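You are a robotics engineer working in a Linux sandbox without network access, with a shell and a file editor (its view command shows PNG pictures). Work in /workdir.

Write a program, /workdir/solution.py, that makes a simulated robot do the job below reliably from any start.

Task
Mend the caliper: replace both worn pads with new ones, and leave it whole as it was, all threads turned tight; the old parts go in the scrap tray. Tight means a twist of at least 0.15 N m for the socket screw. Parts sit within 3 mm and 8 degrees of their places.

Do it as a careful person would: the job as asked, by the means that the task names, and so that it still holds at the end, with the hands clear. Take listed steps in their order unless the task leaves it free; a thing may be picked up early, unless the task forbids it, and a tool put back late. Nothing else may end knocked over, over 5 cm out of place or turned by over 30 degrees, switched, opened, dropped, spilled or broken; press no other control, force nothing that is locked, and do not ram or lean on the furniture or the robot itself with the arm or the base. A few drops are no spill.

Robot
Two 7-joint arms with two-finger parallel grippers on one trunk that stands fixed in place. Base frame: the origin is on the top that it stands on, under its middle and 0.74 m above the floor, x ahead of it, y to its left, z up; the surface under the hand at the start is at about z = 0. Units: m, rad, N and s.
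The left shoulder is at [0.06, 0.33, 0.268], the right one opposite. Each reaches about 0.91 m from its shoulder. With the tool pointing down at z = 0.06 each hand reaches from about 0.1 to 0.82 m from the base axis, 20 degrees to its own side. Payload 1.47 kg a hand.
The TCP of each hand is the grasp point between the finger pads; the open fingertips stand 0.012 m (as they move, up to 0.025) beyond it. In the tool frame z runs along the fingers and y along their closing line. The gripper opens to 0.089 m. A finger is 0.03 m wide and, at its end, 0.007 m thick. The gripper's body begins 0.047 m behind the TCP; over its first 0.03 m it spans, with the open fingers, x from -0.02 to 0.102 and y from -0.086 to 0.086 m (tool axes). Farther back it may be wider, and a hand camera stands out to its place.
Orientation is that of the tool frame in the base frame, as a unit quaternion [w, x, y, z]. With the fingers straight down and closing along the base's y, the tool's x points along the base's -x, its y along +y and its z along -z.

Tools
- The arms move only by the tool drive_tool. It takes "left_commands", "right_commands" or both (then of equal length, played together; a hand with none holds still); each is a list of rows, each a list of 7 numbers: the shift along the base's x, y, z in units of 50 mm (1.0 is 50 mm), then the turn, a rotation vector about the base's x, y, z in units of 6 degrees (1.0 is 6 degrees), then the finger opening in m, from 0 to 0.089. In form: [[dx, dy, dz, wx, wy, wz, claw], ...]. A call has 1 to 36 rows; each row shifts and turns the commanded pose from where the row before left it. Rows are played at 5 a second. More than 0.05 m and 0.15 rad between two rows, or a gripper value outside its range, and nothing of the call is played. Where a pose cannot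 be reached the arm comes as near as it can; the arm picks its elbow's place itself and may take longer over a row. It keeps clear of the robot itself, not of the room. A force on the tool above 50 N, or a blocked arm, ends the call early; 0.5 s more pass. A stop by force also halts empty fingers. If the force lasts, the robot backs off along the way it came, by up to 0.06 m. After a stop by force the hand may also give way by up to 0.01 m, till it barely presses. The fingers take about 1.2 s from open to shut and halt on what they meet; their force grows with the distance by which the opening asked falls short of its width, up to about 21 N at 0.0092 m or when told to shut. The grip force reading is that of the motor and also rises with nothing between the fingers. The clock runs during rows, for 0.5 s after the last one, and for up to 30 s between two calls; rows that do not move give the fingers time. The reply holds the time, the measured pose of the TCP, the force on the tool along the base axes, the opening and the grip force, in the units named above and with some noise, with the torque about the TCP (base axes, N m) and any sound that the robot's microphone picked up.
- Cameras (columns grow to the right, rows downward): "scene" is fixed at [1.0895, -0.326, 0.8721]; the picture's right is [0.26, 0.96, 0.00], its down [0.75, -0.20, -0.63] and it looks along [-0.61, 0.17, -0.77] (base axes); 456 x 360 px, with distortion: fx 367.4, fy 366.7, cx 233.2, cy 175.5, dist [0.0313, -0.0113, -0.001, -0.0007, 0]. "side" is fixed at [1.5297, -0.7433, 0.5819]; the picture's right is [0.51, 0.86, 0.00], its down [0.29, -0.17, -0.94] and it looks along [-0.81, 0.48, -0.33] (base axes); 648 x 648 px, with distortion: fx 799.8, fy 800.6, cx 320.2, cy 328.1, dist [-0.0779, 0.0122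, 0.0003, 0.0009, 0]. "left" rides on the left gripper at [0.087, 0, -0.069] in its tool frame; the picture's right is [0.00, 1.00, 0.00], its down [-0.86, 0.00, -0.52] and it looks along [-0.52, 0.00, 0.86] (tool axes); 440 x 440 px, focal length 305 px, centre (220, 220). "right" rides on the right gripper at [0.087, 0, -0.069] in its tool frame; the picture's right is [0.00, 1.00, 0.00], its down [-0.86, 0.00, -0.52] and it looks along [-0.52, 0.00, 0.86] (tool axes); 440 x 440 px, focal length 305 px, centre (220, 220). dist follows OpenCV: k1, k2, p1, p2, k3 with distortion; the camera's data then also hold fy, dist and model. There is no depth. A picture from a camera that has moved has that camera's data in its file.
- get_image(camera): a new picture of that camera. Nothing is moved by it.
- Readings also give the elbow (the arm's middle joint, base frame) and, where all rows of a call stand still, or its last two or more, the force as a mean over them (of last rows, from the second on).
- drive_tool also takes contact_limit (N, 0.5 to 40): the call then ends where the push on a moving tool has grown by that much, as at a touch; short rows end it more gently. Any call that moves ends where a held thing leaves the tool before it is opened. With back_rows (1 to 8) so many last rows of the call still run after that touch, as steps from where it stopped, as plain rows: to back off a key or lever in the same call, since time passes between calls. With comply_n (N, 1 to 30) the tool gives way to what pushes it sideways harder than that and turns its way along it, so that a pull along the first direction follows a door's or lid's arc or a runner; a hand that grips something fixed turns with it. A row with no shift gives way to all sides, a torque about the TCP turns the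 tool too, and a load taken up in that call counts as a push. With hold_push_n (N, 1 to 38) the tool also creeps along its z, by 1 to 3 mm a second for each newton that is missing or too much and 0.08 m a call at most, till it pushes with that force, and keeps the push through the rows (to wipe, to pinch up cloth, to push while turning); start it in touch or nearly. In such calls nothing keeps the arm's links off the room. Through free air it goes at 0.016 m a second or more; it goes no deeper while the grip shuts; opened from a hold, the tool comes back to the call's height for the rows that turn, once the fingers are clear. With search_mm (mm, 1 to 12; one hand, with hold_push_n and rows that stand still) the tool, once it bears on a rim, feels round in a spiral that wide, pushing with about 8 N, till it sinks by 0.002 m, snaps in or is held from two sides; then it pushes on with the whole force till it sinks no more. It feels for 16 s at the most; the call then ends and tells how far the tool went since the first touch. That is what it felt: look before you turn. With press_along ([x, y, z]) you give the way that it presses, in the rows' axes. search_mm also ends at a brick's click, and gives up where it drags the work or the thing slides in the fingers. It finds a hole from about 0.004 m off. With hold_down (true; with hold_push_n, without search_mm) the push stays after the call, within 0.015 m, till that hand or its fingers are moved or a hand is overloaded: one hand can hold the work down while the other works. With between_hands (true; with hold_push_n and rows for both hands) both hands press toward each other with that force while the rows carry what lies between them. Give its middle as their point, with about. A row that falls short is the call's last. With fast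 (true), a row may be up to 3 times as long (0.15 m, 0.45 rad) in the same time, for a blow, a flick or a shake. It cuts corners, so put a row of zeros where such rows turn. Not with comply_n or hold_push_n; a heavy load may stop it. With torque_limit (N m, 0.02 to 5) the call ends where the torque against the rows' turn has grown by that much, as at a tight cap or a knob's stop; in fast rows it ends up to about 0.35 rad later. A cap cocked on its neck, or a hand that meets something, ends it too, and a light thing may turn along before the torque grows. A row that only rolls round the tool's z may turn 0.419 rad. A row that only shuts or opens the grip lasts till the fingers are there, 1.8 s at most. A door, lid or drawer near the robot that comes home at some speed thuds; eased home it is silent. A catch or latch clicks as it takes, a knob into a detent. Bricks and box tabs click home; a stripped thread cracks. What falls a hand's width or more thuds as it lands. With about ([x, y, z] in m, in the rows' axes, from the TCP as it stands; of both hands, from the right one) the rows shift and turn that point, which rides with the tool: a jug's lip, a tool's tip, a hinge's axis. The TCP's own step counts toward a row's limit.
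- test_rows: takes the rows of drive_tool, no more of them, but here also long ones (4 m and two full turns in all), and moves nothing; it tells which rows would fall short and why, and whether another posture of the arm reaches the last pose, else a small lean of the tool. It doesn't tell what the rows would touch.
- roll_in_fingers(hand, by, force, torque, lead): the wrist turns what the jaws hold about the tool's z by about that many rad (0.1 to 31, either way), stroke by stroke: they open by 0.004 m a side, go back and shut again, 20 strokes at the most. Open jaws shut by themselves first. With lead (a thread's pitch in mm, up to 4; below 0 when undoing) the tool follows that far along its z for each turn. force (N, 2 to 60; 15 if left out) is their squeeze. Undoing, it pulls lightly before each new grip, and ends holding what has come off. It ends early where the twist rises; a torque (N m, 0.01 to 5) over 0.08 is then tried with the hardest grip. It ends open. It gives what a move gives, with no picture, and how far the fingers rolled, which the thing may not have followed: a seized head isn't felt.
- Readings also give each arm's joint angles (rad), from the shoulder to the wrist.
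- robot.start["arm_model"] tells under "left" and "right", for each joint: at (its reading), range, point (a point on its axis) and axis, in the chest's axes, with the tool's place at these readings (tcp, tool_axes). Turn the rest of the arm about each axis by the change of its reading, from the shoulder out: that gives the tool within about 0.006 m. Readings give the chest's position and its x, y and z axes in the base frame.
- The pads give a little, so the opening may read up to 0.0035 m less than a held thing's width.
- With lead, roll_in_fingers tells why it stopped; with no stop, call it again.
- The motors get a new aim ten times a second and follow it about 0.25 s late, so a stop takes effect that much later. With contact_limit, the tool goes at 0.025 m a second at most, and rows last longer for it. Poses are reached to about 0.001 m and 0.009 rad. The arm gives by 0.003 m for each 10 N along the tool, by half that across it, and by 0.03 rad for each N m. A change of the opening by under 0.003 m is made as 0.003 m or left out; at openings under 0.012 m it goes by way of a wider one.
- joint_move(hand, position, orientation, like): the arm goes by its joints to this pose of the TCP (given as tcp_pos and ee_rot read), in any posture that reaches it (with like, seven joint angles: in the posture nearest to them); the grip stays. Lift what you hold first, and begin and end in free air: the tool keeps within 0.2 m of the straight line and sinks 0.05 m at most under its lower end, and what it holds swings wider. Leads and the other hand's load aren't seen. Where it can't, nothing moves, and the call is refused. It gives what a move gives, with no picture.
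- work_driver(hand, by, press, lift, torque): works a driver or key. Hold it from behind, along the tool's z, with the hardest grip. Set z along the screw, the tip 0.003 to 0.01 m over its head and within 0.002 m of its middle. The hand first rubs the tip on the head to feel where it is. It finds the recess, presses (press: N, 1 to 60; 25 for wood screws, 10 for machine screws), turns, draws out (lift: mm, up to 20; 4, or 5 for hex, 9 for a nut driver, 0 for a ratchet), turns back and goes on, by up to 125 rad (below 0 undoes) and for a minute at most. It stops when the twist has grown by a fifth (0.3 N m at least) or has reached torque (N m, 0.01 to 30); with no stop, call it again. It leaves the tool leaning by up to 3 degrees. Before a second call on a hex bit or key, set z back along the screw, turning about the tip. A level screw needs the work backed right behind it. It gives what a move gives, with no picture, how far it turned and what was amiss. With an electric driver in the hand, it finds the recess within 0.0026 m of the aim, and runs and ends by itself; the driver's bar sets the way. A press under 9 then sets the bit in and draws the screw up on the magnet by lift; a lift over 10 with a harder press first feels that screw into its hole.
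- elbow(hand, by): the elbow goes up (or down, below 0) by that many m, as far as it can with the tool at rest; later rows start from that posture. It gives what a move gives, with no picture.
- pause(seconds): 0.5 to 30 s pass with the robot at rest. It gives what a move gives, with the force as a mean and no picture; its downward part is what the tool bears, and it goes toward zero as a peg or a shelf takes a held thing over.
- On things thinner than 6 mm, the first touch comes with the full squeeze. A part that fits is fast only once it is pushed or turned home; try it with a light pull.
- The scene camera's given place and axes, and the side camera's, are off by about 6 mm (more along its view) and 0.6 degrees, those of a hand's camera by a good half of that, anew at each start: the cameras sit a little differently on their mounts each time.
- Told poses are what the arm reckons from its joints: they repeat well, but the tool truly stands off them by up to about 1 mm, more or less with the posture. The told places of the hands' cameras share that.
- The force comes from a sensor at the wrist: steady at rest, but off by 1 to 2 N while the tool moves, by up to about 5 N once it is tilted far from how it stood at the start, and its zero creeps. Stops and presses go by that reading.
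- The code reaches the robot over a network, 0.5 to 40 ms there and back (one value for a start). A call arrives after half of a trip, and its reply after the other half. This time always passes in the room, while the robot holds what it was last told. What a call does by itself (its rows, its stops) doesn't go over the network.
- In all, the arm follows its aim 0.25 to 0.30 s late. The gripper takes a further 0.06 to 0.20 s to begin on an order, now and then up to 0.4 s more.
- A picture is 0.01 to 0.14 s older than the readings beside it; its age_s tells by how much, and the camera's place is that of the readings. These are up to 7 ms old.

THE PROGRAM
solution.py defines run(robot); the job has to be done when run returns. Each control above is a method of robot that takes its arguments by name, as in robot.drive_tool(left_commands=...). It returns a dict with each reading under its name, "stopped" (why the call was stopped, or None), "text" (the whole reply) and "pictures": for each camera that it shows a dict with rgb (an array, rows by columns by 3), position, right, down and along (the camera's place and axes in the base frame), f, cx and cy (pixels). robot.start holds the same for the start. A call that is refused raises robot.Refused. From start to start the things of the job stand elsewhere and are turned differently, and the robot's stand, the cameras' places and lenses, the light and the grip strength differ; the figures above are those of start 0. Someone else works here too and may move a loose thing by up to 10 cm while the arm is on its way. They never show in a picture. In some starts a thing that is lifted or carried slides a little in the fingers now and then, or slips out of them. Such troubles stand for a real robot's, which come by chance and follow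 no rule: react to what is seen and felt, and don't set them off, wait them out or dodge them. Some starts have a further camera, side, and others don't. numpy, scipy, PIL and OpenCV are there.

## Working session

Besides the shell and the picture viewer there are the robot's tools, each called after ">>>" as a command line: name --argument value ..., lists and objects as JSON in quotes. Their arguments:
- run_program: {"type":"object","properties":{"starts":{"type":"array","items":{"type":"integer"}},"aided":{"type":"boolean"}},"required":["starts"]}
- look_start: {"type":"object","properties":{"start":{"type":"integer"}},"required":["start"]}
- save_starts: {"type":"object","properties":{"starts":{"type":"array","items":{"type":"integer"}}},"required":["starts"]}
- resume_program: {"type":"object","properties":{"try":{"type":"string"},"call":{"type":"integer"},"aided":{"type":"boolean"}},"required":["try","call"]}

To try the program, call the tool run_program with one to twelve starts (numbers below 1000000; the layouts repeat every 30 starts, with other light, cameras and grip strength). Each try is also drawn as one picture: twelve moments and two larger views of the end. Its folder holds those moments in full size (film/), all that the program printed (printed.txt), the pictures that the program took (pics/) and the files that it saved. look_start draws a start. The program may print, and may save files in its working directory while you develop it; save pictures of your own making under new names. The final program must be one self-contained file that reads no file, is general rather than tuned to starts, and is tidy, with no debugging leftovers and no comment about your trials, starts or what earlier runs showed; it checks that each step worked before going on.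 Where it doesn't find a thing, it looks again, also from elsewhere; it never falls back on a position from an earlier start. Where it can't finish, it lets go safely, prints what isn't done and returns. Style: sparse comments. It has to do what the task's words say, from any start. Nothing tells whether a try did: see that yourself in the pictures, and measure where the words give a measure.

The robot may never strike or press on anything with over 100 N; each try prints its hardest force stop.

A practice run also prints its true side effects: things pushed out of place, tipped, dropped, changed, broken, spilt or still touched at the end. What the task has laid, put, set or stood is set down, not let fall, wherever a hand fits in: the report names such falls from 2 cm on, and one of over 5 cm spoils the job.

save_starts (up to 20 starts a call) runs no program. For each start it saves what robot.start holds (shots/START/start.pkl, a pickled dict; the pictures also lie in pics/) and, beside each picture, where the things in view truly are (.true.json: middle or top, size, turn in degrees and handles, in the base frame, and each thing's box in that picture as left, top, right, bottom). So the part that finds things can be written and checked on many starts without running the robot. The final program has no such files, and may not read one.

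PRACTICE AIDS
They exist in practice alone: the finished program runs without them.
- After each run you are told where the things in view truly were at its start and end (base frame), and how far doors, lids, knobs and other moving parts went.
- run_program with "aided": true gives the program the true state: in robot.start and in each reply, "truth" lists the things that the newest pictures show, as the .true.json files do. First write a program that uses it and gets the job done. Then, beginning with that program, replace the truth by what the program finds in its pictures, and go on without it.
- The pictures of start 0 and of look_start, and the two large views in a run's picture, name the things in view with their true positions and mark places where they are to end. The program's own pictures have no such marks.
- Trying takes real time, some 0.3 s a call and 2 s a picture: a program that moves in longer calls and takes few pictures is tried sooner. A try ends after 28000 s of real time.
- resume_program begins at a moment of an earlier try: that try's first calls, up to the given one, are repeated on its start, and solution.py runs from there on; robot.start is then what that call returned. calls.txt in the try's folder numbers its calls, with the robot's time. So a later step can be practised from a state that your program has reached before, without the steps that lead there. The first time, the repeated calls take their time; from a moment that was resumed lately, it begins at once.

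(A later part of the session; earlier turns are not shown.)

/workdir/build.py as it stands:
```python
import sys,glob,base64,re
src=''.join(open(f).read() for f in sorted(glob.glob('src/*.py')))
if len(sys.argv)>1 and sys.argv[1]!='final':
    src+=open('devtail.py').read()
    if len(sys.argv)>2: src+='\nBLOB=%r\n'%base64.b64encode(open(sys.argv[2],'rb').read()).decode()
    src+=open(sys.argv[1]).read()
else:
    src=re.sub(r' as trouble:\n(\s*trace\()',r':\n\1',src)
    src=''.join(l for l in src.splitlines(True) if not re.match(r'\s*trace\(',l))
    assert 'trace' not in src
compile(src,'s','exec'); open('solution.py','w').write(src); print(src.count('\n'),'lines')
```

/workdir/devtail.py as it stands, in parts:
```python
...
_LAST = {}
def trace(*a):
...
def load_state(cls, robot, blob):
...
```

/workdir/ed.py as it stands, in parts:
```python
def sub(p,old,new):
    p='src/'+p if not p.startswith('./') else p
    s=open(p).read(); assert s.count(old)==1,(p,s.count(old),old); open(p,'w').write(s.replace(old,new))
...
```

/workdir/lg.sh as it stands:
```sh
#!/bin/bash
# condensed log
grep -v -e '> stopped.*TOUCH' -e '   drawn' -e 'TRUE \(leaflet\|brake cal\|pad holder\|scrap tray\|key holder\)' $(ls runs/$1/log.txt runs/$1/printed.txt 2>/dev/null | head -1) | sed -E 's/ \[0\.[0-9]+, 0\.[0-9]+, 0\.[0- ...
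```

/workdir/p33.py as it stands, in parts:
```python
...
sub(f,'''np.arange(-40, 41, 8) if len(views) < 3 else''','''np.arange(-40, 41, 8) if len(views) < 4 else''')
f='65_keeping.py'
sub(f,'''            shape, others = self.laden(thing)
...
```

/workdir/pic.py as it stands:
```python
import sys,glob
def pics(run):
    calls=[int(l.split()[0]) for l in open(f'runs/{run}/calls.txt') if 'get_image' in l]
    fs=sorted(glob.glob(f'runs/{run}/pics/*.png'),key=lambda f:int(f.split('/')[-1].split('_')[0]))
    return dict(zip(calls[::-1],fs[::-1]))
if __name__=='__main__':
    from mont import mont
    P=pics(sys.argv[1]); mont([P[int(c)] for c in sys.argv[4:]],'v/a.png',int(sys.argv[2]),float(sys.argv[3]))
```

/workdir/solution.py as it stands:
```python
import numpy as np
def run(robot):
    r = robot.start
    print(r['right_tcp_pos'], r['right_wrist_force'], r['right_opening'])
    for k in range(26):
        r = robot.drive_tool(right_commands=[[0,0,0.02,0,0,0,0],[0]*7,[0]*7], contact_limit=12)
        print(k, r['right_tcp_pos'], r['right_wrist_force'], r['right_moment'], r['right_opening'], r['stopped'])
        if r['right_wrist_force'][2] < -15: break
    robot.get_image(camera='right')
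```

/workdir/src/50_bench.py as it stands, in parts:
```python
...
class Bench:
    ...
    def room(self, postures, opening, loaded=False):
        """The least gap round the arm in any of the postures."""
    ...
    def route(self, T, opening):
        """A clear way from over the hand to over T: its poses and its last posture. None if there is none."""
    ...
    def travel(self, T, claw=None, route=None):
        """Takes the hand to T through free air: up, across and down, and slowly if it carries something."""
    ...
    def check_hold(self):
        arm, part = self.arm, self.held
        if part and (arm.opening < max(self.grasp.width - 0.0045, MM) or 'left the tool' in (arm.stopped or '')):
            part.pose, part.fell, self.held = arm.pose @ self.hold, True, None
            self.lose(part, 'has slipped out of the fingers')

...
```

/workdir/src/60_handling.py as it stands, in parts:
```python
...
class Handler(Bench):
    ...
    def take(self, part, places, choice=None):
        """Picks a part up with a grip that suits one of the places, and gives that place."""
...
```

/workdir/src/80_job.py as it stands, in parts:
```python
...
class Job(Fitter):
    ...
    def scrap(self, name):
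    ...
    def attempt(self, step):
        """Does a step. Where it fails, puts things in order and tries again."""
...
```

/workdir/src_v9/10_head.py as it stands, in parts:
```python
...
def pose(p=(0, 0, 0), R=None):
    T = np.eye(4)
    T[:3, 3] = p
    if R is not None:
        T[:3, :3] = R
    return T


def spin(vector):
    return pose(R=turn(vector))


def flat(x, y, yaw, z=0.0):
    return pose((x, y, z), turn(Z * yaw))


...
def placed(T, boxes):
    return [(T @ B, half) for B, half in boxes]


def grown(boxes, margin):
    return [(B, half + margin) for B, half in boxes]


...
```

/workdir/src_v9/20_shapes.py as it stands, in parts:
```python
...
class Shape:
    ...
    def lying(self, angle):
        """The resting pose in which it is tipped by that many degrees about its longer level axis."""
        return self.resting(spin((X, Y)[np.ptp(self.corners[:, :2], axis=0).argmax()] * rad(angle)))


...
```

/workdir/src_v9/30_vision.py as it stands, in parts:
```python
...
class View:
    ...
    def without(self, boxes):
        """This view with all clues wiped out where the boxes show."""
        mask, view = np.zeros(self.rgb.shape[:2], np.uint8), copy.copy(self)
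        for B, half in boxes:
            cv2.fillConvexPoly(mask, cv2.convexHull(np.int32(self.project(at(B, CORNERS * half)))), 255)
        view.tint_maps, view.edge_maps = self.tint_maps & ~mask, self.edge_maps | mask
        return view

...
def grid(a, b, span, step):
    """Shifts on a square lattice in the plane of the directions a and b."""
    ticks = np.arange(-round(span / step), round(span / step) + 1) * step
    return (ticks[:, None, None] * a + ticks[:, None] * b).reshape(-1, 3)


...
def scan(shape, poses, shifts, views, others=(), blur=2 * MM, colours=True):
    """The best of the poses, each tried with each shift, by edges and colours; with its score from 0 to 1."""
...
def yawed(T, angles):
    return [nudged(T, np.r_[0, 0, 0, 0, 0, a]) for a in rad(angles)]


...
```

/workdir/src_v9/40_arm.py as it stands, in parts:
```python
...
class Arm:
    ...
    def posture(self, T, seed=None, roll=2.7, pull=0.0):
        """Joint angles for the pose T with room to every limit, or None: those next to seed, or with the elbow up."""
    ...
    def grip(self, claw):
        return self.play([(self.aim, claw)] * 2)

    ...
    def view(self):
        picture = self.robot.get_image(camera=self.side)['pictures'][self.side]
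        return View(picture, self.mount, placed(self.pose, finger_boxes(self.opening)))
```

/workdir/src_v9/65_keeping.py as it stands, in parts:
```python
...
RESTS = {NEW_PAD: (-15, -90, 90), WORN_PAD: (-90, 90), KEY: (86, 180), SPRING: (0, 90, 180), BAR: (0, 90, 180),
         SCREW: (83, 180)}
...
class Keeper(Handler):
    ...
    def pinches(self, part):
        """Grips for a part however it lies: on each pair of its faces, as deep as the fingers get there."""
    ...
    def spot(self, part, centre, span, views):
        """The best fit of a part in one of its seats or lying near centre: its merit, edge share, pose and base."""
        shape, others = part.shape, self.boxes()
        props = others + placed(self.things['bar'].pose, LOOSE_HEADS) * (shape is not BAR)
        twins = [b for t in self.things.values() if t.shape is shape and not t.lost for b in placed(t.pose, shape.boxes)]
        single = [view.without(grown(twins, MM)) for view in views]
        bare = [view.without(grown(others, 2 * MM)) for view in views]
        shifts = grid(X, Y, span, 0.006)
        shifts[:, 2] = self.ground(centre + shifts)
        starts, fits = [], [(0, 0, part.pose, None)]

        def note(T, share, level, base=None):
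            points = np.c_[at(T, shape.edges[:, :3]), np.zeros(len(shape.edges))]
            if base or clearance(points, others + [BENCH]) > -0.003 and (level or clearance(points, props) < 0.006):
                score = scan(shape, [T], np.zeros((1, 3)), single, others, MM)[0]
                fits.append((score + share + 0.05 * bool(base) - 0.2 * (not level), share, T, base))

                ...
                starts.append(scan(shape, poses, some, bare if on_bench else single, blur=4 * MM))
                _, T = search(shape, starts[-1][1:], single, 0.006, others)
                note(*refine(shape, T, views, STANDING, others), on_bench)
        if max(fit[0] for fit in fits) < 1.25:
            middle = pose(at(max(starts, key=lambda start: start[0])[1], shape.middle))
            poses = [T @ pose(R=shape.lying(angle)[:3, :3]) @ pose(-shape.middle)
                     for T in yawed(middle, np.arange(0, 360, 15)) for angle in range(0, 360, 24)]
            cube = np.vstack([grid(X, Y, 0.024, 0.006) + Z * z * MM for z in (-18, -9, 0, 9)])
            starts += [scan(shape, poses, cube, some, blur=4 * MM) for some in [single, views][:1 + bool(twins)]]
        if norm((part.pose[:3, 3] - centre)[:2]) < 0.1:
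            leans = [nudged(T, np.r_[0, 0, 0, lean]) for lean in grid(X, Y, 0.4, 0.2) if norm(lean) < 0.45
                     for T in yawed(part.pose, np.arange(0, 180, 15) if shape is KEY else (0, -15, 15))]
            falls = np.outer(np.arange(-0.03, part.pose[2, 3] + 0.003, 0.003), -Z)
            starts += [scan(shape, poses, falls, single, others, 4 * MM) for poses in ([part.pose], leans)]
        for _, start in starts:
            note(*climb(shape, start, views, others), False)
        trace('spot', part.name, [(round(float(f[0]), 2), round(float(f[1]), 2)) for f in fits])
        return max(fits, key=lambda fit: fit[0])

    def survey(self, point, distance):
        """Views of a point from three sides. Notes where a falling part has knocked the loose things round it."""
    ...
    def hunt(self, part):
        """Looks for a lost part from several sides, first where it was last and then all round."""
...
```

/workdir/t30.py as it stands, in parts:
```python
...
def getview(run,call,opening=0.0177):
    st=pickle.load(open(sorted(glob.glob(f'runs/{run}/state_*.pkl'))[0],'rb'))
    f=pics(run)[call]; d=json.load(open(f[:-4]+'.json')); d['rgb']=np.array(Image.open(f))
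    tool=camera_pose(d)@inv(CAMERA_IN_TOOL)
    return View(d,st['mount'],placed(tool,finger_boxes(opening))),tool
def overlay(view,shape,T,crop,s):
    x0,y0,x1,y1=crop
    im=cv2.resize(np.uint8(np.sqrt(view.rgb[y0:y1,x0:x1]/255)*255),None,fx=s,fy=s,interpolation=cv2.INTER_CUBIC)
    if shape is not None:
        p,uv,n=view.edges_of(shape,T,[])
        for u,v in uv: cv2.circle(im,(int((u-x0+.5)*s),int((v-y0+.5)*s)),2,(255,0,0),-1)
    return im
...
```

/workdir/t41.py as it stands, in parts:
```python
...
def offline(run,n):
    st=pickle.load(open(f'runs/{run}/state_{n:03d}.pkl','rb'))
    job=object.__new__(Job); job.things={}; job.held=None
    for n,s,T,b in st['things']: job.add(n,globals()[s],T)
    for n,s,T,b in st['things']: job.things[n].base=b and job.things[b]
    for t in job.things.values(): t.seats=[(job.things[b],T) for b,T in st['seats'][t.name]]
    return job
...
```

```bash
cd /workdir && cat > e13.py <<'EOF'
def run(robot):
    job, tag = load_state(Job, robot, BLOB); arm = job.arm
    rng = np.random.default_rng(3); res = []
    pad, tray = job.things['worn pad 2'], job.things['tray']
    for k in range(7):
        thrown = []; t0 = _LAST.get('t', 0)
        def step():
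            if not thrown:
                if k == 0: job.take(pad, lambda: [(0, pad.pose)])
                else:
                    pad.lost = True; job.hunt(pad)
                    job.take(pad, lambda: [(0, pad.pose)], job.pinches(pad))
                thrown.append(1)
                for _ in range(200):
                    p = tray.pose[:3, 3] + np.r_[rng.uniform(-0.03, 0.03, 2), rng.uniform(0.13, 0.18)]
                    T = pose(p) @ spin(Z * rng.uniform(0, 6.3)) @ DOWN @ spin(Y * rng.uniform(-0.3, 0.6)) @ spin(X * rng.uniform(-0.3, 0.3))
                    q = arm.posture(T)
                    if q is not None and job.room([q], 0.089, True) > 0.02 and job.route(T, arm.opening): break
                job.travel(T); trace('FORCED DROP', p)
                arm.grip(OPEN); arm.grip(0); arm.opening = 0; job.check_hold()
            job.scrap(pad.name)
        try:
            job.attempt(step); res.append(('OK', round(_LAST['t'] - t0)))
        except Exception:
            print(traceback.format_exc()[-600:]); res.append('FAIL'); break
    print(res)
EOF
python3 build.py e13.py runs/065_start210/state_232.pkl
```

```text
2046 lines
```

>>> resume_program --try "065_start210" --call 232

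```text
start 210: the program ran to its end; ended at 2378 s after 962 calls; force stops 0; side effects: cal worn was dropped, not set down; picture: runs/067_start210/film.png
truly, at the start (base frame, m): new brake pad middle [0.762, -0.29, 0.04], turned 118.0 degrees; pad spring middle [0.583, -0.124, 0.099], turned 135.0 degrees; new brake pad middle [0.719, -0.313, 0.04], turned 118.0 degrees; pad spring middle [0.549, -0.158, 0.099], turned 135.0 degrees; retaining bar middle [0.566, -0.141, 0.119], turned 135.0 degrees; socket screw middle [0.607, -0.1, 0.114], turned 135.0 degrees; socket screw middle [0.525, -0.182, 0.114], turned 135.0 degrees; worn pad middle [0.582, -0.125, 0.072], turned 135.0 degrees; worn pad middle [0.55, -0.157, 0.072], turned -45.0 degrees; scrap tray top [0.272, 0.018, 0.004], turned 169.0 degrees; leaflet middle [0.364, -0.46, 0.133], turned 134.0 degrees; brake caliper middle [0.566, -0.141, 0.072], turned 135.0 degrees; scrap tray middle [0.272, 0.018, 0.015], turned 169.0 degrees; hex key middle [0.599, -0.461, 0.054], turned -167.0 degrees
truly, at the end (base frame, m): new brake pad middle [0.762, -0.29, 0.04], turned 118.0 degrees; pad spring middle [0.386, -0.162, 0.009], turned 135.0 degrees; new brake pad middle [0.719, -0.313, 0.04], turned 118.0 degrees; pad spring middle [0.435, 0.069, 0.009], turned 78.0 degrees; retaining bar middle [0.446, -0.281, 0.01], turned 75.0 degrees; socket screw middle [0.502, -0.296, 0.014], turned -68.0 degrees; socket screw middle [0.39, -0.266, 0.014], turned -72.0 degrees; worn pad middle [0.295, 0.02, 0.009], turned -100.0 degrees; worn pad middle [0.323, 0.006, 0.02], turned 79.0 degrees; scrap tray top [0.275, 0.018, 0.004], turned 169.0 degrees; brake caliper middle [0.566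, -0.141, 0.072], turned 135.0 degrees; scrap tray middle [0.275, 0.018, 0.015], turned 169.0 degrees; pad holder middle [0.742, -0.301, 0.013], turned 118.0 degrees
[241 455s] TROUBLE the worn pad 2 has slipped out of the fingers
[300 556s] FORCED DROP [0.2675 0.023  0.1667]
[302 560s] TROUBLE the worn pad 2 has slipped out of the fingers
[379 730s] TROUBLE the worn pad 2 is lost
[647 1293s] FORCED DROP [0.2835 0.0052 0.1298]
[649 1297s] TROUBLE the worn pad 2 has slipped out of the fingers
[731 1461s] TROUBLE the worn pad 2 is lost
[862 1700s] TROUBLE the worn pad 2 could not be gripped
[942 1858s] TROUBLE the worn pad 2 is lost
Traceback (most recent call last):
  File "solution.py", line 2043, in run
    job.attempt(step); res.append(('OK', round(_LAST['t'] - t0)))
    ~~~~~~~~~~~^^^^^^
  File "solution.py", line 1918, in attempt
    self.recover()
    ~~~~~~~~~~~~^^
  File "solution.py", line 1568, in recover
    self.restore(part)
    ~~~~~~~~~~~~^^^^^^
  File "solution.py", line 1555, in restore
    self.hunt(part)
    ~~~~~~~~~^^^^^^
  File "solution.py", line 1537, in hunt
    raise Trouble(f'the {part.name} is lost')
<run_path>.Trouble: the worn pad 2 is lost

[('OK', 516), ('OK', 730), 'FAIL']
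```

```bash
cd /workdir && ./lg.sh 067_start210 190 | grep -v -e 'travel' -e settle | awk -F'[][ ]' '$2<=420' | head -70
```

```text
[232 0s] take worn pad 2 0.03 [ 0. 0. -1.] [ 0.5481 -0.1584 0.0381]
[234 444s] locate caliper 0.9026 [-0.1 -0.1 -0.1 0.5 -0.1 -0. ]
[234 444s] inspect worn pad 2 0.7818 [-0.2 -0.1 -0.1 -6.7 6. -2. ]
[237 449s] gripped 0.03 [-0.1 0.8 0.1 -3.2 1.3 3.9] [-0.04 -0.74 0.11]
[241 455s] <drive_tool> heard: thud | stopped in row 7 (right hand): the held thing left the tool; the commanded pose is now the measured one
[241 455s] TROUBLE the worn pad 2 has slipped out of the fingers
[249 468s] survey spring 2 0.1377 0.8855 [29.4 90.5 -0.4 -0.7 -0.7 42.2]
[249 468s] spot worn pad 2 [(0.0, 0.0), (0.8, 0.51), (1.72, 0.92), (1.44, 0.75), (0.33, 0.21), (1.56, 0.96), (1.23, 0.76), (1.23, 0.75)]
[255 478s] spot worn pad 2 [(0.0, 0.0), (0.45, 0.26), (1.72, 0.88), (0.36, 0.18), (1.43, 0.7), (1.53, 0.88), (1.21, 0.68)]
[255 478s] hunt worn pad 2 1.723 0.8764 None [ 0.4209 -0.0453 0.0045] [[0.81, 0.59, 0.0], [0.0, -0.0, -1.0], [-0.59, 0.81, -0.0]]
[255 478s] take worn pad 2 0.03 [0. 1. 0.] [0.2047 0.0312 0.0095]
[258 486s] locate worn pad 2 0.8607 [-0.1 -0. 0.1 -0.9 -0.9 -1.2]
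[260 487s] locate worn pad 2 0.6588 [ 0.4 -0.1 0.2 -1.2 -0.8 4.3]
[263 491s] gripped 0.03 [-0. 0.1 -0.4 3.3 -4.5 4.4] [-0.42 -0.56 -0.15]
[266 494s] gauge worn pad 2 0.6735 [ 0. 0.2 -0.2 2.7 3.5 0.5] 0.03
[269 503s] gauge worn pad 2 0.7143 [ 0. 0.3 -0.1 1.3 2.6 2.6] 0.03
[269 503s] locate tray 0.9153 [ 0.3 -0.4 0.1 -0. 0.2 0.6]
[275 513s] lowered worn pad 2 -0.0015 T [-0.3 -0.7 -2.6] [-0.2 0.7 -1.5 -0.2 -0.2 1.3]
[284 525s] spot worn pad 2 [(0.0, 0.0), (0.08, 0.0), (1.59, 0.83), (0.26, 0.17), (1.09, 0.6), (0.37, 0.18), (1.02, 0.55), (1.02, 0.55), (1.32, 0.8), (1.32, 0.8)]
[290 535s] spot worn pad 2 [(0.0, 0.0), (0.05, 0.0), (1.61, 0.79), (0.34, 0.2), (0.95, 0.46), (0.32, 0.19), (0.99, 0.52), (1.21, 0.66), (0.95, 0.48), (1.36, 0.8), (1.36, 0.79)]
[290 535s] hunt worn pad 2 1.6111 0.7949 tray [0.2383 0.0245 0.0113] [[-0.2, -0.98, 0.0], [0.1, -0.02, -0.99], [0.97, -0.2, 0.1]]
[290 535s] take worn pad 2 0.03 [0. 0.99 0.16] [0.2049 0.0313 0.0102]
[292 541s] locate tray 0.9296 [-0. 0.5 0.2 -0.2 -0.3 -0.1]
[292 541s] inspect worn pad 2 0.8073 [-0.1 -0.2 0.2 5.6 24.6 1.7]
[294 542s] locate tray 0.88 [-0. -0.3 0. -0.4 0. 0. ]
[294 542s] inspect worn pad 2 0.6765 [-0.2 0.1 0.1 6.2 5.5 -0.1]
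[297 547s] gripped 0.03 [-0.3 0.3 1.7 3. -1.3 1.4] [-0.23 -0.32 -0.23]
[300 556s] FORCED DROP [0.2675 0.023 0.1667]
[301 558s] <drive_tool> heard: thud
[302 560s] TROUBLE the worn pad 2 has slipped out of the fingers
[310 572s] spot worn pad 2 [(0.0, 0.0), (0.9, 0.64), (0.29, 0.15), (0.36, 0.27), (0.55, 0.38), (0.37, 0.24), (0.51, 0.3)]
[316 586s] spot worn pad 2 [(0.0, 0.0), (0.8, 0.53), (0.15, 0.0), (0.28, 0.19), (0.24, 0.16)]
[316 586s] hunt worn pad 2 0.8006 0.5294 caliper [ 0.5492 -0.1583 0.0722] [[0.7, -0.71, -0.0], [0.71, 0.7, 0.01], [-0.0, -0.01, 1.0]]
[322 599s] spot worn pad 2 [(0.0, 0.0), (0.05, 0.0), (0.34, 0.2), (0.44, 0.31), (0.21, 0.29), (0.48, 0.36), (0.22, 0.23)]
[328 611s] spot worn pad 2 [(0.0, 0.0), (0.52, 0.44), (0.32, 0.16), (0.41, 0.33), (0.54, 0.43), (0.48, 0.49)]
[334 626s] spot worn pad 2 [(0.0, 0.0), (0.05, 0.0), (0.35, 0.19), (0.38, 0.22), (0.38, 0.34), (0.38, 0.24), (0.41, 0.35), (0.09, 0.22)]
[340 640s] spot worn pad 2 [(0.0, 0.0), (0.78, 0.57), (0.46, 0.28), (0.17, 0.1), (0.22, 0.13)]
[346 655s] spot worn pad 2 [(0.0, 0.0), (0.81, 0.54), (0.05, 0.0), (0.23, 0.16)]
[346 655s] hunt worn pad 2 0.8145 0.5366 caliper [ 0.5486 -0.1569 0.0735] [[0.71, -0.71, -0.01], [0.71, 0.71, 0.01], [-0.0, -0.02, 1.0]]
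[353 669s] spot worn pad 2 [(0.0, 0.0), (0.05, 0.0), (0.39, 0.26), (0.49, 0.36), (0.44, 0.4), (0.44, 0.32), (0.49, 0.41), (0.7, 0.61)]
[361 689s] spot worn pad 2 [(0.0, 0.0), (0.05, 0.0), (0.43, 0.26), (0.28, 0.2), (0.28, 0.31), (0.35, 0.24), (0.19, 0.2)]
[367 705s] spot worn pad 2 [(0.0, 0.0), (0.73, 0.5), (0.42, 0.27), (0.23, 0.16), (0.26, 0.33)]
[373 718s] spot worn pad 2 [(0.0, 0.0), (0.05, 0.0), (0.54, 0.34), (0.65, 0.36), (0.66, 0.5), (0.46, 0.28), (0.62, 0.53), (0.47, 0.52), (0.78, 0.77)]
[379 730s] spot worn pad 2 [(0.0, 0.0), (0.05, 0.0), (0.28, 0.13), (0.23, 0.12), (0.34, 0.21), (0.14, 0.06), (0.44, 0.23), (0.82, 0.75), (0.5, 0.47)]
[379 730s] hunt worn pad 2 0.8246 0.748 None [0.2913 0.0037 0.0188] [[0.14, 0.99, -0.01], [0.04, -0.02, -1.0], [-0.99, 0.14, -0.04]]
[379 730s] TROUBLE the worn pad 2 is lost
[387 746s] spot worn pad 2 [(0.0, 0.0), (0.7, 0.47), (0.3, 0.13), (0.15, 0.1), (0.42, 0.25), (0.26, 0.16), (0.51, 0.29), (0.51, 0.5)]
[394 762s] spot worn pad 2 [(0.0, 0.0), (0.05, 0.0), (0.39, 0.23), (0.65, 0.47), (0.37, 0.27), (0.51, 0.36), (0.36, 0.32)]
[400 776s] spot worn pad 2 [(0.0, 0.0), (0.05, 0.0), (0.34, 0.18), (0.32, 0.24), (0.39, 0.35), (0.39, 0.33), (0.88, 0.84)]
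[406 790s] spot worn pad 2 [(0.0, 0.0), (0.05, 0.0), (0.28, 0.13), (0.23, 0.13), (0.39, 0.22), (0.41, 0.19), (0.5, 0.28), (0.89, 0.81), (0.25, 0.27)]
[406 790s] hunt worn pad 2 0.8892 0.8074 None [0.291 0.0038 0.0183] [[0.14, 0.99, -0.01], [0.02, -0.01, -1.0], [-0.99, 0.14, -0.02]]
[412 802s] spot worn pad 2 [(0.0, 0.0), (0.05, 0.0), (0.4, 0.24), (0.56, 0.31), (0.38, 0.32), (0.4, 0.25), (0.36, 0.3), (0.64, 0.54), (0.51, 0.42), (0.41, 0.44)]
[418 814s] spot worn pad 2 [(0.0, 0.0), (0.79, 0.53), (0.37, 0.21), (0.24, 0.17), (0.42, 0.25)]
```

```bash
cd /workdir && python3 pic.py 067_start210 3 1 306 308 310 375 377 379 653 655 657
```

```text
(no output)
```

View /workdir/v/a.png

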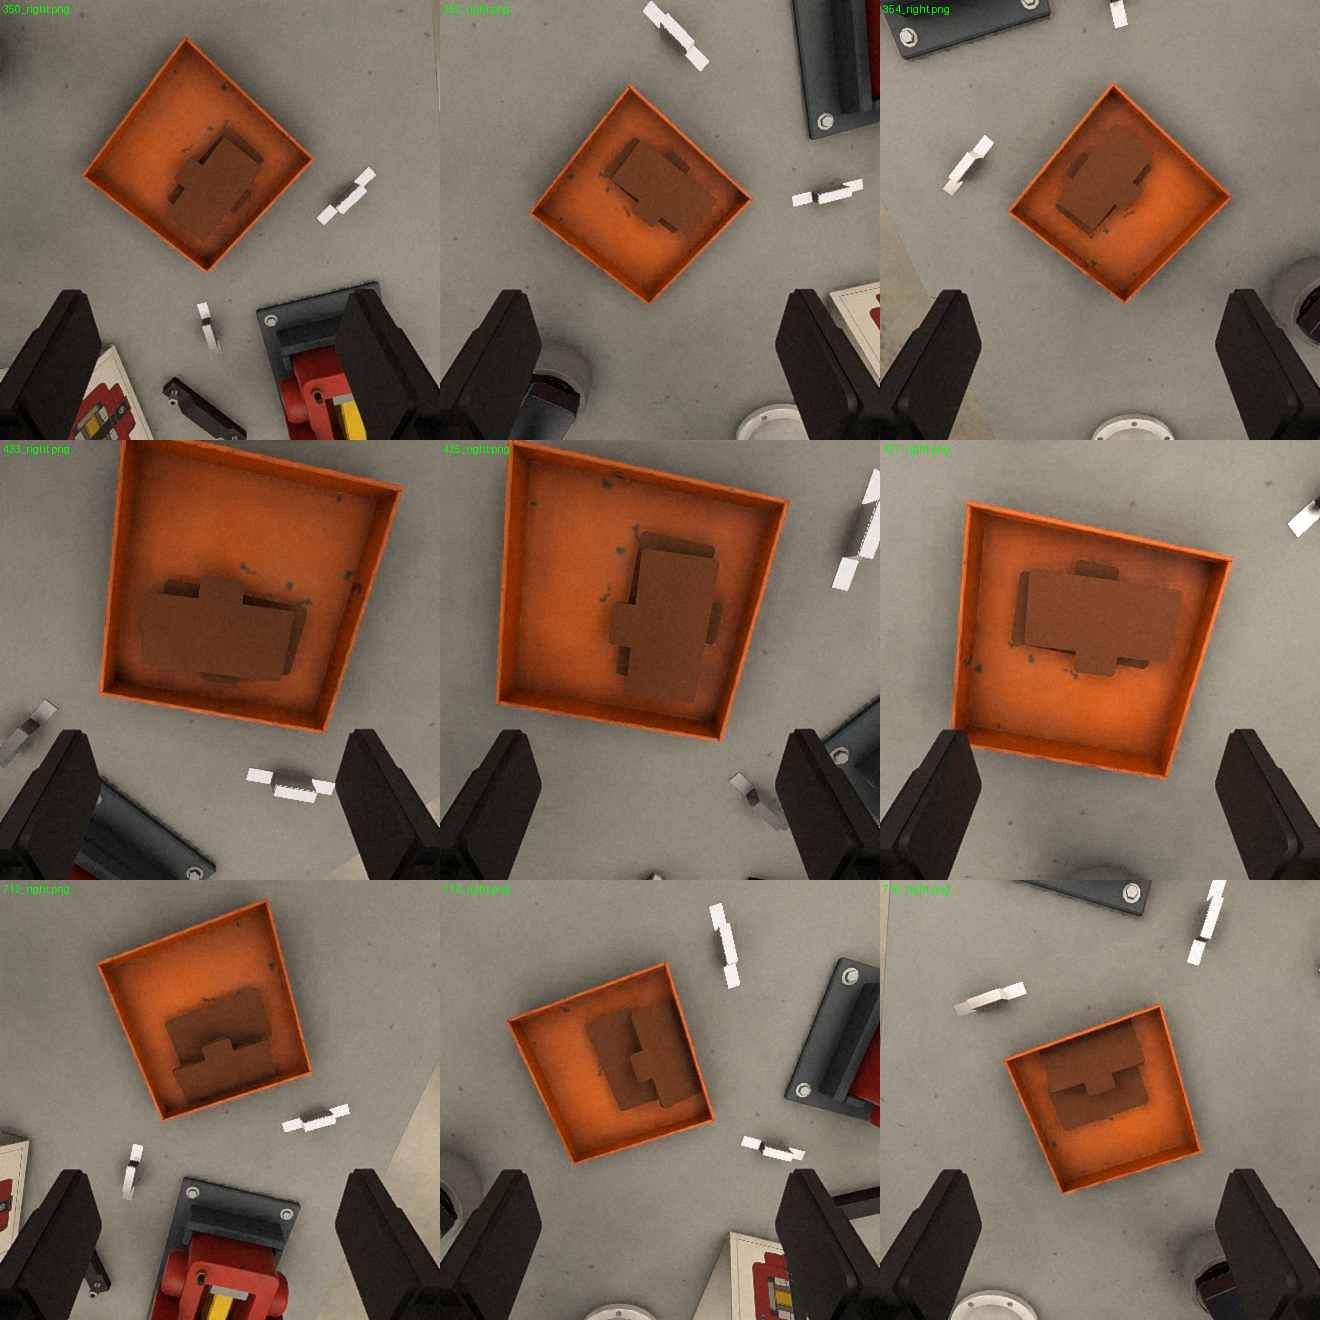

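```bash
cd /workdir && cat src/30_vision.py; cat t44.py; cat t41.py
```

```text
# ---------------------------------------------------------------- pictures

def camera_pose(picture):
    u, _, vt = np.linalg.svd(np.c_[picture['right'], picture['down'], picture['along']])
    return pose(picture['position'], u @ vt)


class View:
    """One picture with its camera's pose and the boxes of the hand that may hide things in it."""

    def __init__(self, picture, mount=np.eye(4), blinds=()):
        self.rgb = np.asarray(picture['rgb'])[..., :3]
        self.told = camera_pose(picture)
        self.camera = self.told @ mount
        self.focal = float(picture['f']), float(picture.get('fy', picture['f']))
        self.centre = float(picture['cx']) - 0.5, float(picture['cy']) - 0.5
        self.dist = [float(k) for k in picture.get('dist', (0, 0))[:2]]
        self.size = np.array(self.rgb.shape[1::-1])
        self.blinds = list(blinds)
        self.tone = cv2.GaussianBlur(np.sqrt(self.rgb.astype(np.float32) / 255 + 0.02), (0, 0), 0.7)

    def pixels(self, x, y, z):
        """Columns and rows of points given in the camera's frame."""
        z = np.maximum(z, 1e-3)
        x, y = np.clip(x / z, -1.5, 1.5), np.clip(y / z, -1.5, 1.5)
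        if any(self.dist):
            r2 = x * x + y * y
            bulge = 1 + r2 * (self.dist[0] + self.dist[1] * r2)
            x, y = x * bulge, y * bulge
        return x * self.focal[0] + self.centre[0], y * self.focal[1] + self.centre[1]

    def project(self, points, camera=None):
        return np.transpose(self.pixels(*at(inv(self.camera if camera is None else camera), points).T))

    def inside(self, uv, rim=3):
        return ((uv > rim) & (uv < self.size - 1 - rim)).all(-1)

    def read(self, maps, layers, points, shifts):
        """For each shift of the points, the values of their layers there and which of them are in the picture."""
        to_camera, (width, height) = inv(self.camera), self.size.tolist()
        u, v = self.pixels(*(np.float32(at(to_camera, points).T[:, None])
                             + np.float32(to_camera[:3, :3] @ shifts.T)[..., None]))
        inside = (u > 1) & (u < width - 2) & (v > 1) & (v < height - 2)
        cells = ((v + 0.5).astype(np.int32) + np.int32(layers * height)) * width + (u + 0.5).astype(np.int32)
        return maps.take(cells, mode='clip'), inside

    @cached_property
    def tint_maps(self):
        """For each tint, how well each pixel suits it, from 0 to 255."""
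        rgb = cv2.GaussianBlur(self.rgb.astype(np.float32), (0, 0), 0.8) + 2
        plain = (rgb.max(2) < 1.35 * rgb.min(2)) & (rgb.mean(2) > 60)
        rgb = rgb / np.median(rgb[plain] if plain.any() else rgb.reshape(-1, 3), axis=0)
        hue, *rest = cv2.split(cv2.cvtColor(rgb.astype(np.float32), cv2.COLOR_RGB2HSV))
        planes = [(hue + 60) % 360 - 60] + rest
        return np.array([np.uint8(255 * np.prod([np.clip(np.minimum(plane - lo, hi - plane) / blur + 0.5, 0, 1)
                                                 for plane, (lo, hi), blur in zip(planes, bounds, (6, 0.1, 0.15))], 0))
                         for bounds in TINTS.values()])

    @cached_property
    def edge_maps(self):
        """For eight directions, the distance in eighths of a pixel to an edge that runs across it."""
        gx, gy = (cv2.Sobel(self.tone, -1, *d, scale=1 / 8) for d in ((1, 0), (0, 1)))
        xx, xy, yy = (gx * gx).sum(2), (gx * gy).sum(2), (gy * gy).sum(2)
        strength, angle = np.sqrt(xx + yy), 0.5 * np.arctan2(2 * xy, xx - yy)
        v, u = np.indices(strength.shape, np.float32)
        sides = [cv2.remap(strength, u + s * np.cos(angle), v + s * np.sin(angle), cv2.INTER_LINEAR) for s in (-1, 1)]
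        crest = (strength >= np.maximum(*sides)) & (strength > 0.014)
        edges = [crest & (np.abs(np.cos(angle - k * np.pi / 8)) > np.cos(0.3)) for k in range(8)]
        return np.array([np.uint8(np.minimum(cv2.distanceTransform(np.uint8(~edge), cv2.DIST_L2, 3), 31) * 8 + 0.5)
                         for edge in edges])

    def without(self, boxes):
        """This view with all clues wiped out where the boxes show."""
        mask, view = np.zeros(self.rgb.shape[:2], np.uint8), copy.copy(self)
        for B, half in boxes:
            cv2.fillConvexPoly(mask, cv2.convexHull(np.int32(self.project(at(B, CORNERS * half)))), 255)
        view.tint_maps, view.edge_maps = self.tint_maps & ~mask, self.edge_maps | mask
        return view

    def edges_of(self, shape, T, others):
        """The shape's edge points that show, with their pixels and the normals there."""
        points, ways = at(T, shape.edges[:, :3]), shape.edges[:, 3:6] @ T[:3, :3].T
        sides = np.cross(ways, points - self.camera[:3, 3])
        points = points + sides * shape.edges[:, 6:] / (norm(sides, axis=1, keepdims=True) + 1e-9)
        shows = ~hidden(self.camera[:3, 3], points, placed(T, shape.boxes) + others + self.blinds)
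        uv = self.project(points[shows])
        along = self.project(points[shows] + ways[shows] * MM) - uv
        normals = along[:, ::-1] * [-1, 1] / (norm(along, axis=1, keepdims=True) + 1e-9)
        return points[shows], uv, normals

    def edge_offsets(self, uv, normals, radius):
        """How far along each normal the likeliest edge lies, and a weight for it."""
        steps = np.arange(-radius - 1, radius + 1.01, 0.25)
        probe = (uv[:, None] + normals[:, None] * steps[:, None]).astype(np.float32)
        tone = cv2.remap(self.tone, probe[..., 0], probe[..., 1], cv2.INTER_CUBIC)
        rise, steps = norm(tone[:, 4:] - tone[:, :-4], axis=2), steps[3:-3]
        before, mid, after = rise[:, :-2], rise[:, 1:-1], rise[:, 2:]
        merit = (mid >= before) * (mid > after) * np.minimum(mid, 0.12) * np.exp(-0.85 * (steps / radius) ** 2)
        best = np.arange(len(uv)), merit.argmax(1)
        fine = 0.125 * (before - after)[best] / np.minimum((before - 2 * mid + after)[best], -1e-9)
        found = (merit[best] > 0) & (mid[best] > 0.015) & self.inside(uv)
        return steps[best[1]] + np.clip(fine, -0.25, 0.25), found * np.minimum(mid[best] / 0.06, 1)


def grid(a, b, span, step):
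    """Shifts on a square lattice in the plane of the directions a and b."""
    ticks = np.arange(-round(span / step), round(span / step) + 1) * step
    return (ticks[:, None, None] * a + ticks[:, None] * b).reshape(-1, 3)


def thinned(count, most):
    return np.linspace(0, count - 1, min(count, most)).astype(int)


def scan(shape, poses, shifts, views, others=(), blur=2 * MM, colours=True):
    """The best of the poses, each tried with each shift, by edges and colours; with its score from 0 to 1."""
    best, middle, colours = (-1, poses[0]), poses[0][:3, 3], colours and len(shape.dots) > 0
    views = [view for view in views if view.inside(view.project(middle), -250)]
    for T in poses:
        total, count = np.zeros((2, 2, len(shifts)))
        for view in views:
            points, _, normals = view.edges_of(shape, T, list(others))
            layers = np.round(np.arctan2(normals[:, 1], normals[:, 0]) / (np.pi / 8)).astype(int) % 8
            reach = np.clip(blur * view.focal[0] / norm(middle - view.camera[:3, 3]), 1, 8)
            clues = [(view.edge_maps, layers, points, np.exp(-0.5 * (np.arange(256) / 8 / reach) ** 2))]
            if colours:
                dots = at(T, shape.dots)
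                shows = ~hidden(view.camera[:3, 3], dots, placed(T, shape.boxes) + list(others) + view.blinds)
                clues.append((view.tint_maps, shape.tints[shows], dots[shows], np.arange(256) / 255))
            for k, (maps, layers, points, worth) in enumerate(clues):
                some = thinned(len(points), 120)
                values, inside = view.read(maps, layers[some], points[some], shifts)
                total[k] += (np.float32(worth).take(values) * inside).sum(1)
                count[k] += inside.sum(1)
        scores = (total / (count + 12))[:1 + colours].mean(0)
        if scores.max() > best[0]:
            best = scores.max(), pose(T[:3, 3] + shifts[scores.argmax()], T[:3, :3])
    return best


def refine(shape, T, views, spread, others=(), axes=None, radii=(4, 3, 2.5, 2, 1.5, 1.5)):
    """Fits the edges. The pose may move by about spread (3 shifts, 3 turns) in the frame axes.

    Gives the pose and the share of the edge points that lie on an edge."""
    axes = flat(*T[:2, 3], yaw_of(T), T[2, 3]) if axes is None else axes
    start, twist, share = T, np.zeros(6), 0.0
    for radius in radii:
        A, b, hits = [np.diag(1 / np.asarray(spread))], [-twist / spread], []
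        for view in views:
            points, uv, normals = view.edges_of(shape, T, list(others))
            if not view.inside(uv).any():
                continue
            offsets, weights = view.edge_offsets(uv, normals, radius)
            hits += list(((np.abs(offsets) < 0.9) & (weights > 0.3))[view.inside(uv)])
            ways = [np.tile(w, (len(uv), 1)) for w in axes[:3, :3].T]
            ways += [np.cross(w, points - axes[:3, 3]) for w in ways]
            slopes = np.array([((view.project(points + w * 1e-5) - uv) * normals).sum(1) / 1e-5 for w in ways]).T
            weights = np.sqrt(weights / (1 + (offsets / (0.35 * radius)) ** 2)) / 0.7
            A.append(slopes * weights[:, None])
            b.append(offsets * weights)
        twist = twist + np.linalg.lstsq(np.vstack(A), np.concatenate(b), rcond=None)[0]
        T = axes @ nudged(np.eye(4), twist) @ inv(axes) @ start
        share = sum(hits) / (len(hits) + 5)
    return T, share


def spread_of(x, y, z, rx, ry, rz):
    """A spread from mm and degrees."""
    return np.r_[np.array([x, y, z]) * MM, rad([rx, ry, rz])]


STANDING = spread_of(5, 5, 0.4, 0.15, 0.15, 4)


def yawed(T, angles):
    return [nudged(T, np.r_[0, 0, 0, 0, 0, a]) for a in rad(angles)]


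def search(shape, poses, views, span, others=()):
    """Finds a thing that stands on the bench within span of one of the poses."""
    _, T = scan(shape, poses, grid(X, Y, span, 6 * MM), views, others, 4 * MM)
    return scan(shape, yawed(T, np.arange(-8, 9, 2)), grid(X, Y, 7.5 * MM, 1.5 * MM), views, others, 1.2 * MM)


def sight(shape, T, view, spread, others):
    """Fits a shape near the pose T. Gives the pose and the share of its edges that match."""
    fit = partial(refine, shape, views=[view], spread=spread, others=others, radii=(3, 2.5, 2, 1.5, 1.5))
    poses = yawed(T, np.degrees(spread[5]) * np.array([0, -1, -0.5, 0.5, 1]))
    shifts = grid(X, Y, 2 * spread[0], spread[0] / 3)
    found = [fit(scan(shape, poses, shifts, [view], others, spread[0] / 3, colours)[1]) for colours in (True, False)]
    kept, moved = fit(T), max(found, key=lambda pair: pair[1])
    return moved if moved[1] > kept[1] + 0.05 else kept


def climb(shape, T, views, others):
    """Fits a shape that may lie any way, from a rough pose. Gives the pose and the share of its edges that match."""
    cube = np.array(list(itertools.product(range(-2, 3), repeat=3)))
    for step in np.array([4, 4, 3, 3, 2, 2, 1.5, 1]) * MM:
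        middle = pose(at(T, shape.middle))
        turns = [middle @ spin(way * step * 55) @ inv(middle) @ T for way in np.vstack([0 * X, X, Y, Z, -X, -Y, -Z])]
        _, T = scan(shape, turns, cube * step, views, others, step * 0.8)
    return refine(shape, T, views, spread_of(2, 2, 2, 3, 3, 3), others, pose(at(T, shape.middle)))


def likely_spots(views, tint, height, width, centre, radius):
    """The places on the bench, within radius of centre, where most of a colour shows at that height."""
    x, y = np.meshgrid(*(np.arange(-radius, radius, 0.01) + c for c in centre[:2]))
    total, seen = np.zeros(x.shape), np.full(x.shape, 0.5)
    for view in views:
        values, inside = view.read(view.tint_maps, TINT[tint], np.c_[x.flat, y.flat, 0 * x.ravel()], Z[None] * height)
        total, seen = total + (values * inside).reshape(x.shape), seen + inside.reshape(x.shape)
    heat, spots = cv2.GaussianBlur(total / seen, (0, 0), width / 0.03), []
    heat[np.hypot(x - centre[0], y - centre[1]) > radius] = -1
    for _ in range(5):
        k = heat.argmax()
        spots.append((x.flat[k], y.flat[k]))
        heat[np.hypot(x - x.flat[k], y - y.flat[k]) < max(0.6 * width, 0.05)] = -1
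    return spots


def mount_from(shape, T, views):
    """The hand camera's true pose against its told one, and the pose of the shape, from several views."""
    points = shape.edges[::4, :3]
    targets = []
    for view in views:
        _, own = search(shape, yawed(T, (-10, 0, 10)), [view], 24 * MM)
        own, share = refine(shape, own, [view], spread_of(4, 4, 6, 1, 1, 2), axes=own @ pose(Z * 0.1),
                            radii=(5, 4, 3, 3, 2, 2, 1.5, 1.5))
        if share > 0.5:
            targets.append((view, view.project(at(own, points))))
    if len(targets) < 3:
        return None
    spread = np.r_[spread_of(4, 4, 5, 0.6, 0.6, 0.6), spread_of(30, 30, 0.3, 0.05, 0.05, 20)]

    def misses(x):
        mount, stand = nudged(np.eye(4), (x * spread)[:6]), nudged(T, (x * spread)[6:])
        return np.concatenate([x] + [0.2 * (view.project(at(stand, points), view.told @ mount) - uv).ravel()
                                     for view, uv in targets])

    x = least_squares(misses, np.zeros(12), loss='soft_l1').x
    if np.sqrt(np.mean(misses(x)[12:] ** 2)) / 0.2 > 1.2:
        return None
    return nudged(np.eye(4), (x * spread)[:6]), nudged(T, (x * spread)[6:])
from t41 import *
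np.set_printoptions(precision=3,suppress=True,linewidth=200)
ims=[]
for run,calls,c in (('063_start191',(394,396,398),(0.55,-0.16,0)),('063_start191',(456,458,460),(0.55,-0.16,0)),('061_start191',(394,396,398),(0.6,-0.2,0)),('061_start191',(406,408,410),(0.6,-0.38,0))):
    job=offline('061_start191',380); p=job.things['new pad 2']; p.lost=True; p.base=None
    views=[getview(run,k,0.089)[0] for k in calls]
    it=iter(views); job.look=lambda *a: next(it)
    job.survey(np.array(c),0.3)
    p.pose=flat(c[0],c[1],rad(-45),0.11); t=time.time()
    f=job.spot(p,np.array(c),0.15,views); print(f[:2],at(f[2],p.shape.middle),f[2][:3,2],time.time()-t)
from t30 import *
import t30,time
t30.trace=print
def offline(run,n):
    st=pickle.load(open(f'runs/{run}/state_{n:03d}.pkl','rb'))
    job=object.__new__(Job); job.things={}; job.held=None
    for n,s,T,b in st['things']: job.add(n,globals()[s],T)
    for n,s,T,b in st['things']: job.things[n].base=b and job.things[b]
    for t in job.things.values(): t.seats=[(job.things[b],T) for b,T in st['seats'][t.name]]
    return job
if __name__=='__main__':
    shape=FIRST_LOOKS['rack'][0]; v,_=getview('051_start164',22,0.089)
    print(sight(shape,flat(0.7196,-0.4673,rad(82.98)),v,STANDING,[])[1])
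    job=offline('051_start173',99); key=job.things['key']; key.lost=True; key.base=None
    views=[getview('051_start173',c,0.089)[0] for c in (266,268,271)]
    for dz in (0.003,-0.02):
        key.pose=flat(*job.head(1)[:2],rad(100),HEAD_TOP+dz); t=time.time()
        f=job.spot(key,key.pose[:3,3]*[1,1,0],0.15,views); print(f[:2],at(f[2],KEY.middle),f[2][:3,2],time.time()-t)
    ims=[overlay(v,KEY,f[2],(0,0,440,440),1) for v in views]
    Image.fromarray(np.hstack(ims)).save('v/a.png')
```

```bash
cd /workdir && cat > p35.py <<'EOF'
from ed import sub
sub('65_keeping.py', """        twins = [b for t in self.things.values() if t.shape is shape and not t.lost for b in placed(t.pose, shape.boxes)]
        single = [view.without(grown(twins, MM)) for view in views]
""", """        twins = [t.pose for t in self.things.values() if t.shape is shape and not t.lost]
        single = [view.without(grown([b for T in twins for b in placed(T, shape.boxes)], MM)) for view in views]
""")
sub('65_keeping.py', """                score = scan(shape, [T], np.zeros((1, 3)), single, others, MM)[0]
""", """                score = scan(shape, [T], np.zeros((1, 3)), views if share > 0.7 and not base else single, others, MM)[0]
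""")
sub('65_keeping.py', """            starts += [scan(shape, poses, cube, some, blur=4 * MM) for some in [single, views][:1 + bool(twins)]]
""", """            starts += [scan(shape, poses, cube, some, blur=4 * MM) for some in [single, views][:1 + bool(twins)]]
            for twin, angle in itertools.product(twins, RESTS[shape]):
                over = pose(at(twin, shape.middle) + Z * 0.01)
                if norm((over[:3, 3] - centre)[:2]) < span:
                    poses = [T @ pose(R=shape.lying(angle)[:3, :3]) @ pose(-shape.middle) for T in yawed(over, np.arange(0, 360, 6))]
                    starts.append(scan(shape, poses, grid(X, Y, 0.051, 0.003), views, blur=1.5 * MM))
""")
EOF
python3 p35.py; head -20 t30.py; cat > t46.py <<'EOF'
from t41 import *
np.set_printoptions(precision=3,suppress=True,linewidth=200)
ims=[]
for run,calls,c,span in (('067_start210',(306,308,310),(0.2675,0.023,0),0.15),('067_start210',(375,377,379),(0.29,0.0,0),0.084),('067_start210',(653,655,657),(0.2835,0.005,0),0.15),('067_start210',(243,246,249),(0.35,0.0,0),0.15)):
    job=offline('065_start210',232); p=job.things['worn pad 2']; p.lost=True; p.base=None
    try: views=[getview(run,k,0.089)[0] for k in calls]
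    except Exception as e: print(e); continue
    it=iter(views); job.look=lambda *a: next(it)
    job.survey(np.array(c),0.3)
    q=job.things['worn pad 1']; print('twin',at(q.pose,q.shape.middle),q.pose[:3,2])
    p.pose=flat(c[0],c[1],rad(-45),0.09); t=time.time()
    f=job.spot(p,np.array(c),span,views); print(f[:2],at(f[2],p.shape.middle),f[2][:3,2],time.time()-t)
    ims.append(np.hstack([overlay(v,WORN_PAD,f[2],(0,0,440,440),1) for v in views]))
Image.fromarray(np.vstack(ims)).save('v/a.png')
EOF
python3 t46.py; grep get_image runs/067_start210/calls.txt | awk '$1>240 && $1<300' | tr '\n' ';'
```

```text
import sys,glob,pickle,json
src=''.join(open(f).read() for f in sorted(glob.glob('src/*.py'))); exec(src)
def trace(*a): pass
from pic import pics
from PIL import Image
def getview(run,call,opening=0.0177):
    st=pickle.load(open(sorted(glob.glob(f'runs/{run}/state_*.pkl'))[0],'rb'))
    f=pics(run)[call]; d=json.load(open(f[:-4]+'.json')); d['rgb']=np.array(Image.open(f))
    tool=camera_pose(d)@inv(CAMERA_IN_TOOL)
    return View(d,st['mount'],placed(tool,finger_boxes(opening))),tool
def overlay(view,shape,T,crop,s):
    x0,y0,x1,y1=crop
    im=cv2.resize(np.uint8(np.sqrt(view.rgb[y0:y1,x0:x1]/255)*255),None,fx=s,fy=s,interpolation=cv2.INTER_CUBIC)
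    if shape is not None:
        p,uv,n=view.edges_of(shape,T,[])
        for u,v in uv: cv2.circle(im,(int((u-x0+.5)*s),int((v-y0+.5)*s)),2,(255,0,0),-1)
    return im
if __name__=='__main__':
    ims=[]
    for run,call in (('042_start156',32),('042_start156',85),('042_start156',137),('042_start157',32)):
list index out of range
list index out of range
list index out of range
list index out of range
245 460.5 s get_image;247 463.2 s get_image;249 468.0 s get_image;251 472.6 s get_image;253 475.9 s get_image;255 478.5 s get_image;258 485.9 s get_image;260 486.9 s get_image;266 494.5 s get_image;269 502.7 s get_image;280 519.0 s get_image;282 522.0 s get_image;284 524.7 s get_image;286 529.2 s get_image;288 531.2 s get_image;290 535.2 s get_image;292 540.7 s get_image;294 541.7 s get_image;Traceback (most recent call last):
  File "/workdir/t46.py", line 14, in <module>
    Image.fromarray(np.vstack(ims)).save('v/a.png')
                    ~~~~~~~~~^^^^^
    return _nx.concatenate(arrs, 0, dtype=dtype, casting=casting)
           ~~~~~~~~~~~~~~~^^^^^^^^^^^^^^^^^^^^^^^^^^^^^^^^^^^^^^^
ValueError: need at least one array to concatenate
```

```bash
cd /workdir && cp runs/065_start210/state_232.pkl runs/067_start210/ && sed -i 's/(243,246,249)/(245,247,249)/' t46.py && python3 t46.py
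```

```text
survey spring 2 0.003676470588235294 0.9104477611940298 [ 0.03   0.09  -0.    -0.001 -0.001  0.046]
twin [0.305 0.012 0.01 ] [ 0.976 -0.198  0.094]
spot worn pad 2 [(0.0, 0.0), (0.86, 0.61), (0.11, 0.08), (0.48, 0.33), (0.11, 0.07), (0.49, 0.28), (1.44, 0.84), (0.77, 0.67), (0.21, 0.23)]
(np.float64(1.4356750922809656), np.float64(0.8355795148247979)) [0.291 0.004 0.018] [-0.991  0.137 -0.007] 5.803554058074951
survey spring 2 0.012345679012345678 0.8456375838926175 [ 0.03   0.09  -0.001  0.     0.     0.047]
twin [0.305 0.012 0.01 ] [ 0.976 -0.198  0.094]
spot worn pad 2 [(0.0, 0.0), (0.05, 0.0), (0.23, 0.13), (0.43, 0.26), (0.3, 0.14), (0.45, 0.22), (0.42, 0.22), (1.43, 0.79), (1.41, 0.77), (0.71, 0.57), (0.17, 0.23)]
(np.float64(1.4318182142529345), np.float64(0.7903682719546742)) [0.291 0.004 0.018] [-0.99   0.137 -0.019] 5.630112886428833
survey spring 2 0.007246376811594203 0.940959409594096 [ 0.03   0.09   0.    -0.001 -0.001  0.044]
twin [0.305 0.012 0.01 ] [ 0.976 -0.198  0.094]
spot worn pad 2 [(0.0, 0.0), (0.88, 0.63), (0.49, 0.21), (0.44, 0.29), (0.48, 0.26), (0.69, 0.4), (0.66, 0.53), (0.72, 0.43), (0.23, 0.23)]
(np.float64(0.8760752070677837), np.float64(0.631578947368421)) [ 0.549 -0.158  0.072] [-0.006 -0.008  1.   ] 5.859991550445557
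survey spring 2 0.13768115942028986 0.8854961832061069 [ 0.029  0.091 -0.    -0.001 -0.001  0.042]
twin [0.305 0.012 0.01 ] [ 0.976 -0.198  0.094]
spot worn pad 2 [(0.0, 0.0), (0.88, 0.58), (1.72, 0.93), (1.45, 0.76), (1.55, 0.95), (1.24, 0.77), (0.03, 0.18)]
(np.float64(1.7230866820124828), np.float64(0.9312039312039312)) [ 0.421 -0.045  0.004] [-0.589  0.808 -0.   ] 2.6460187435150146
```

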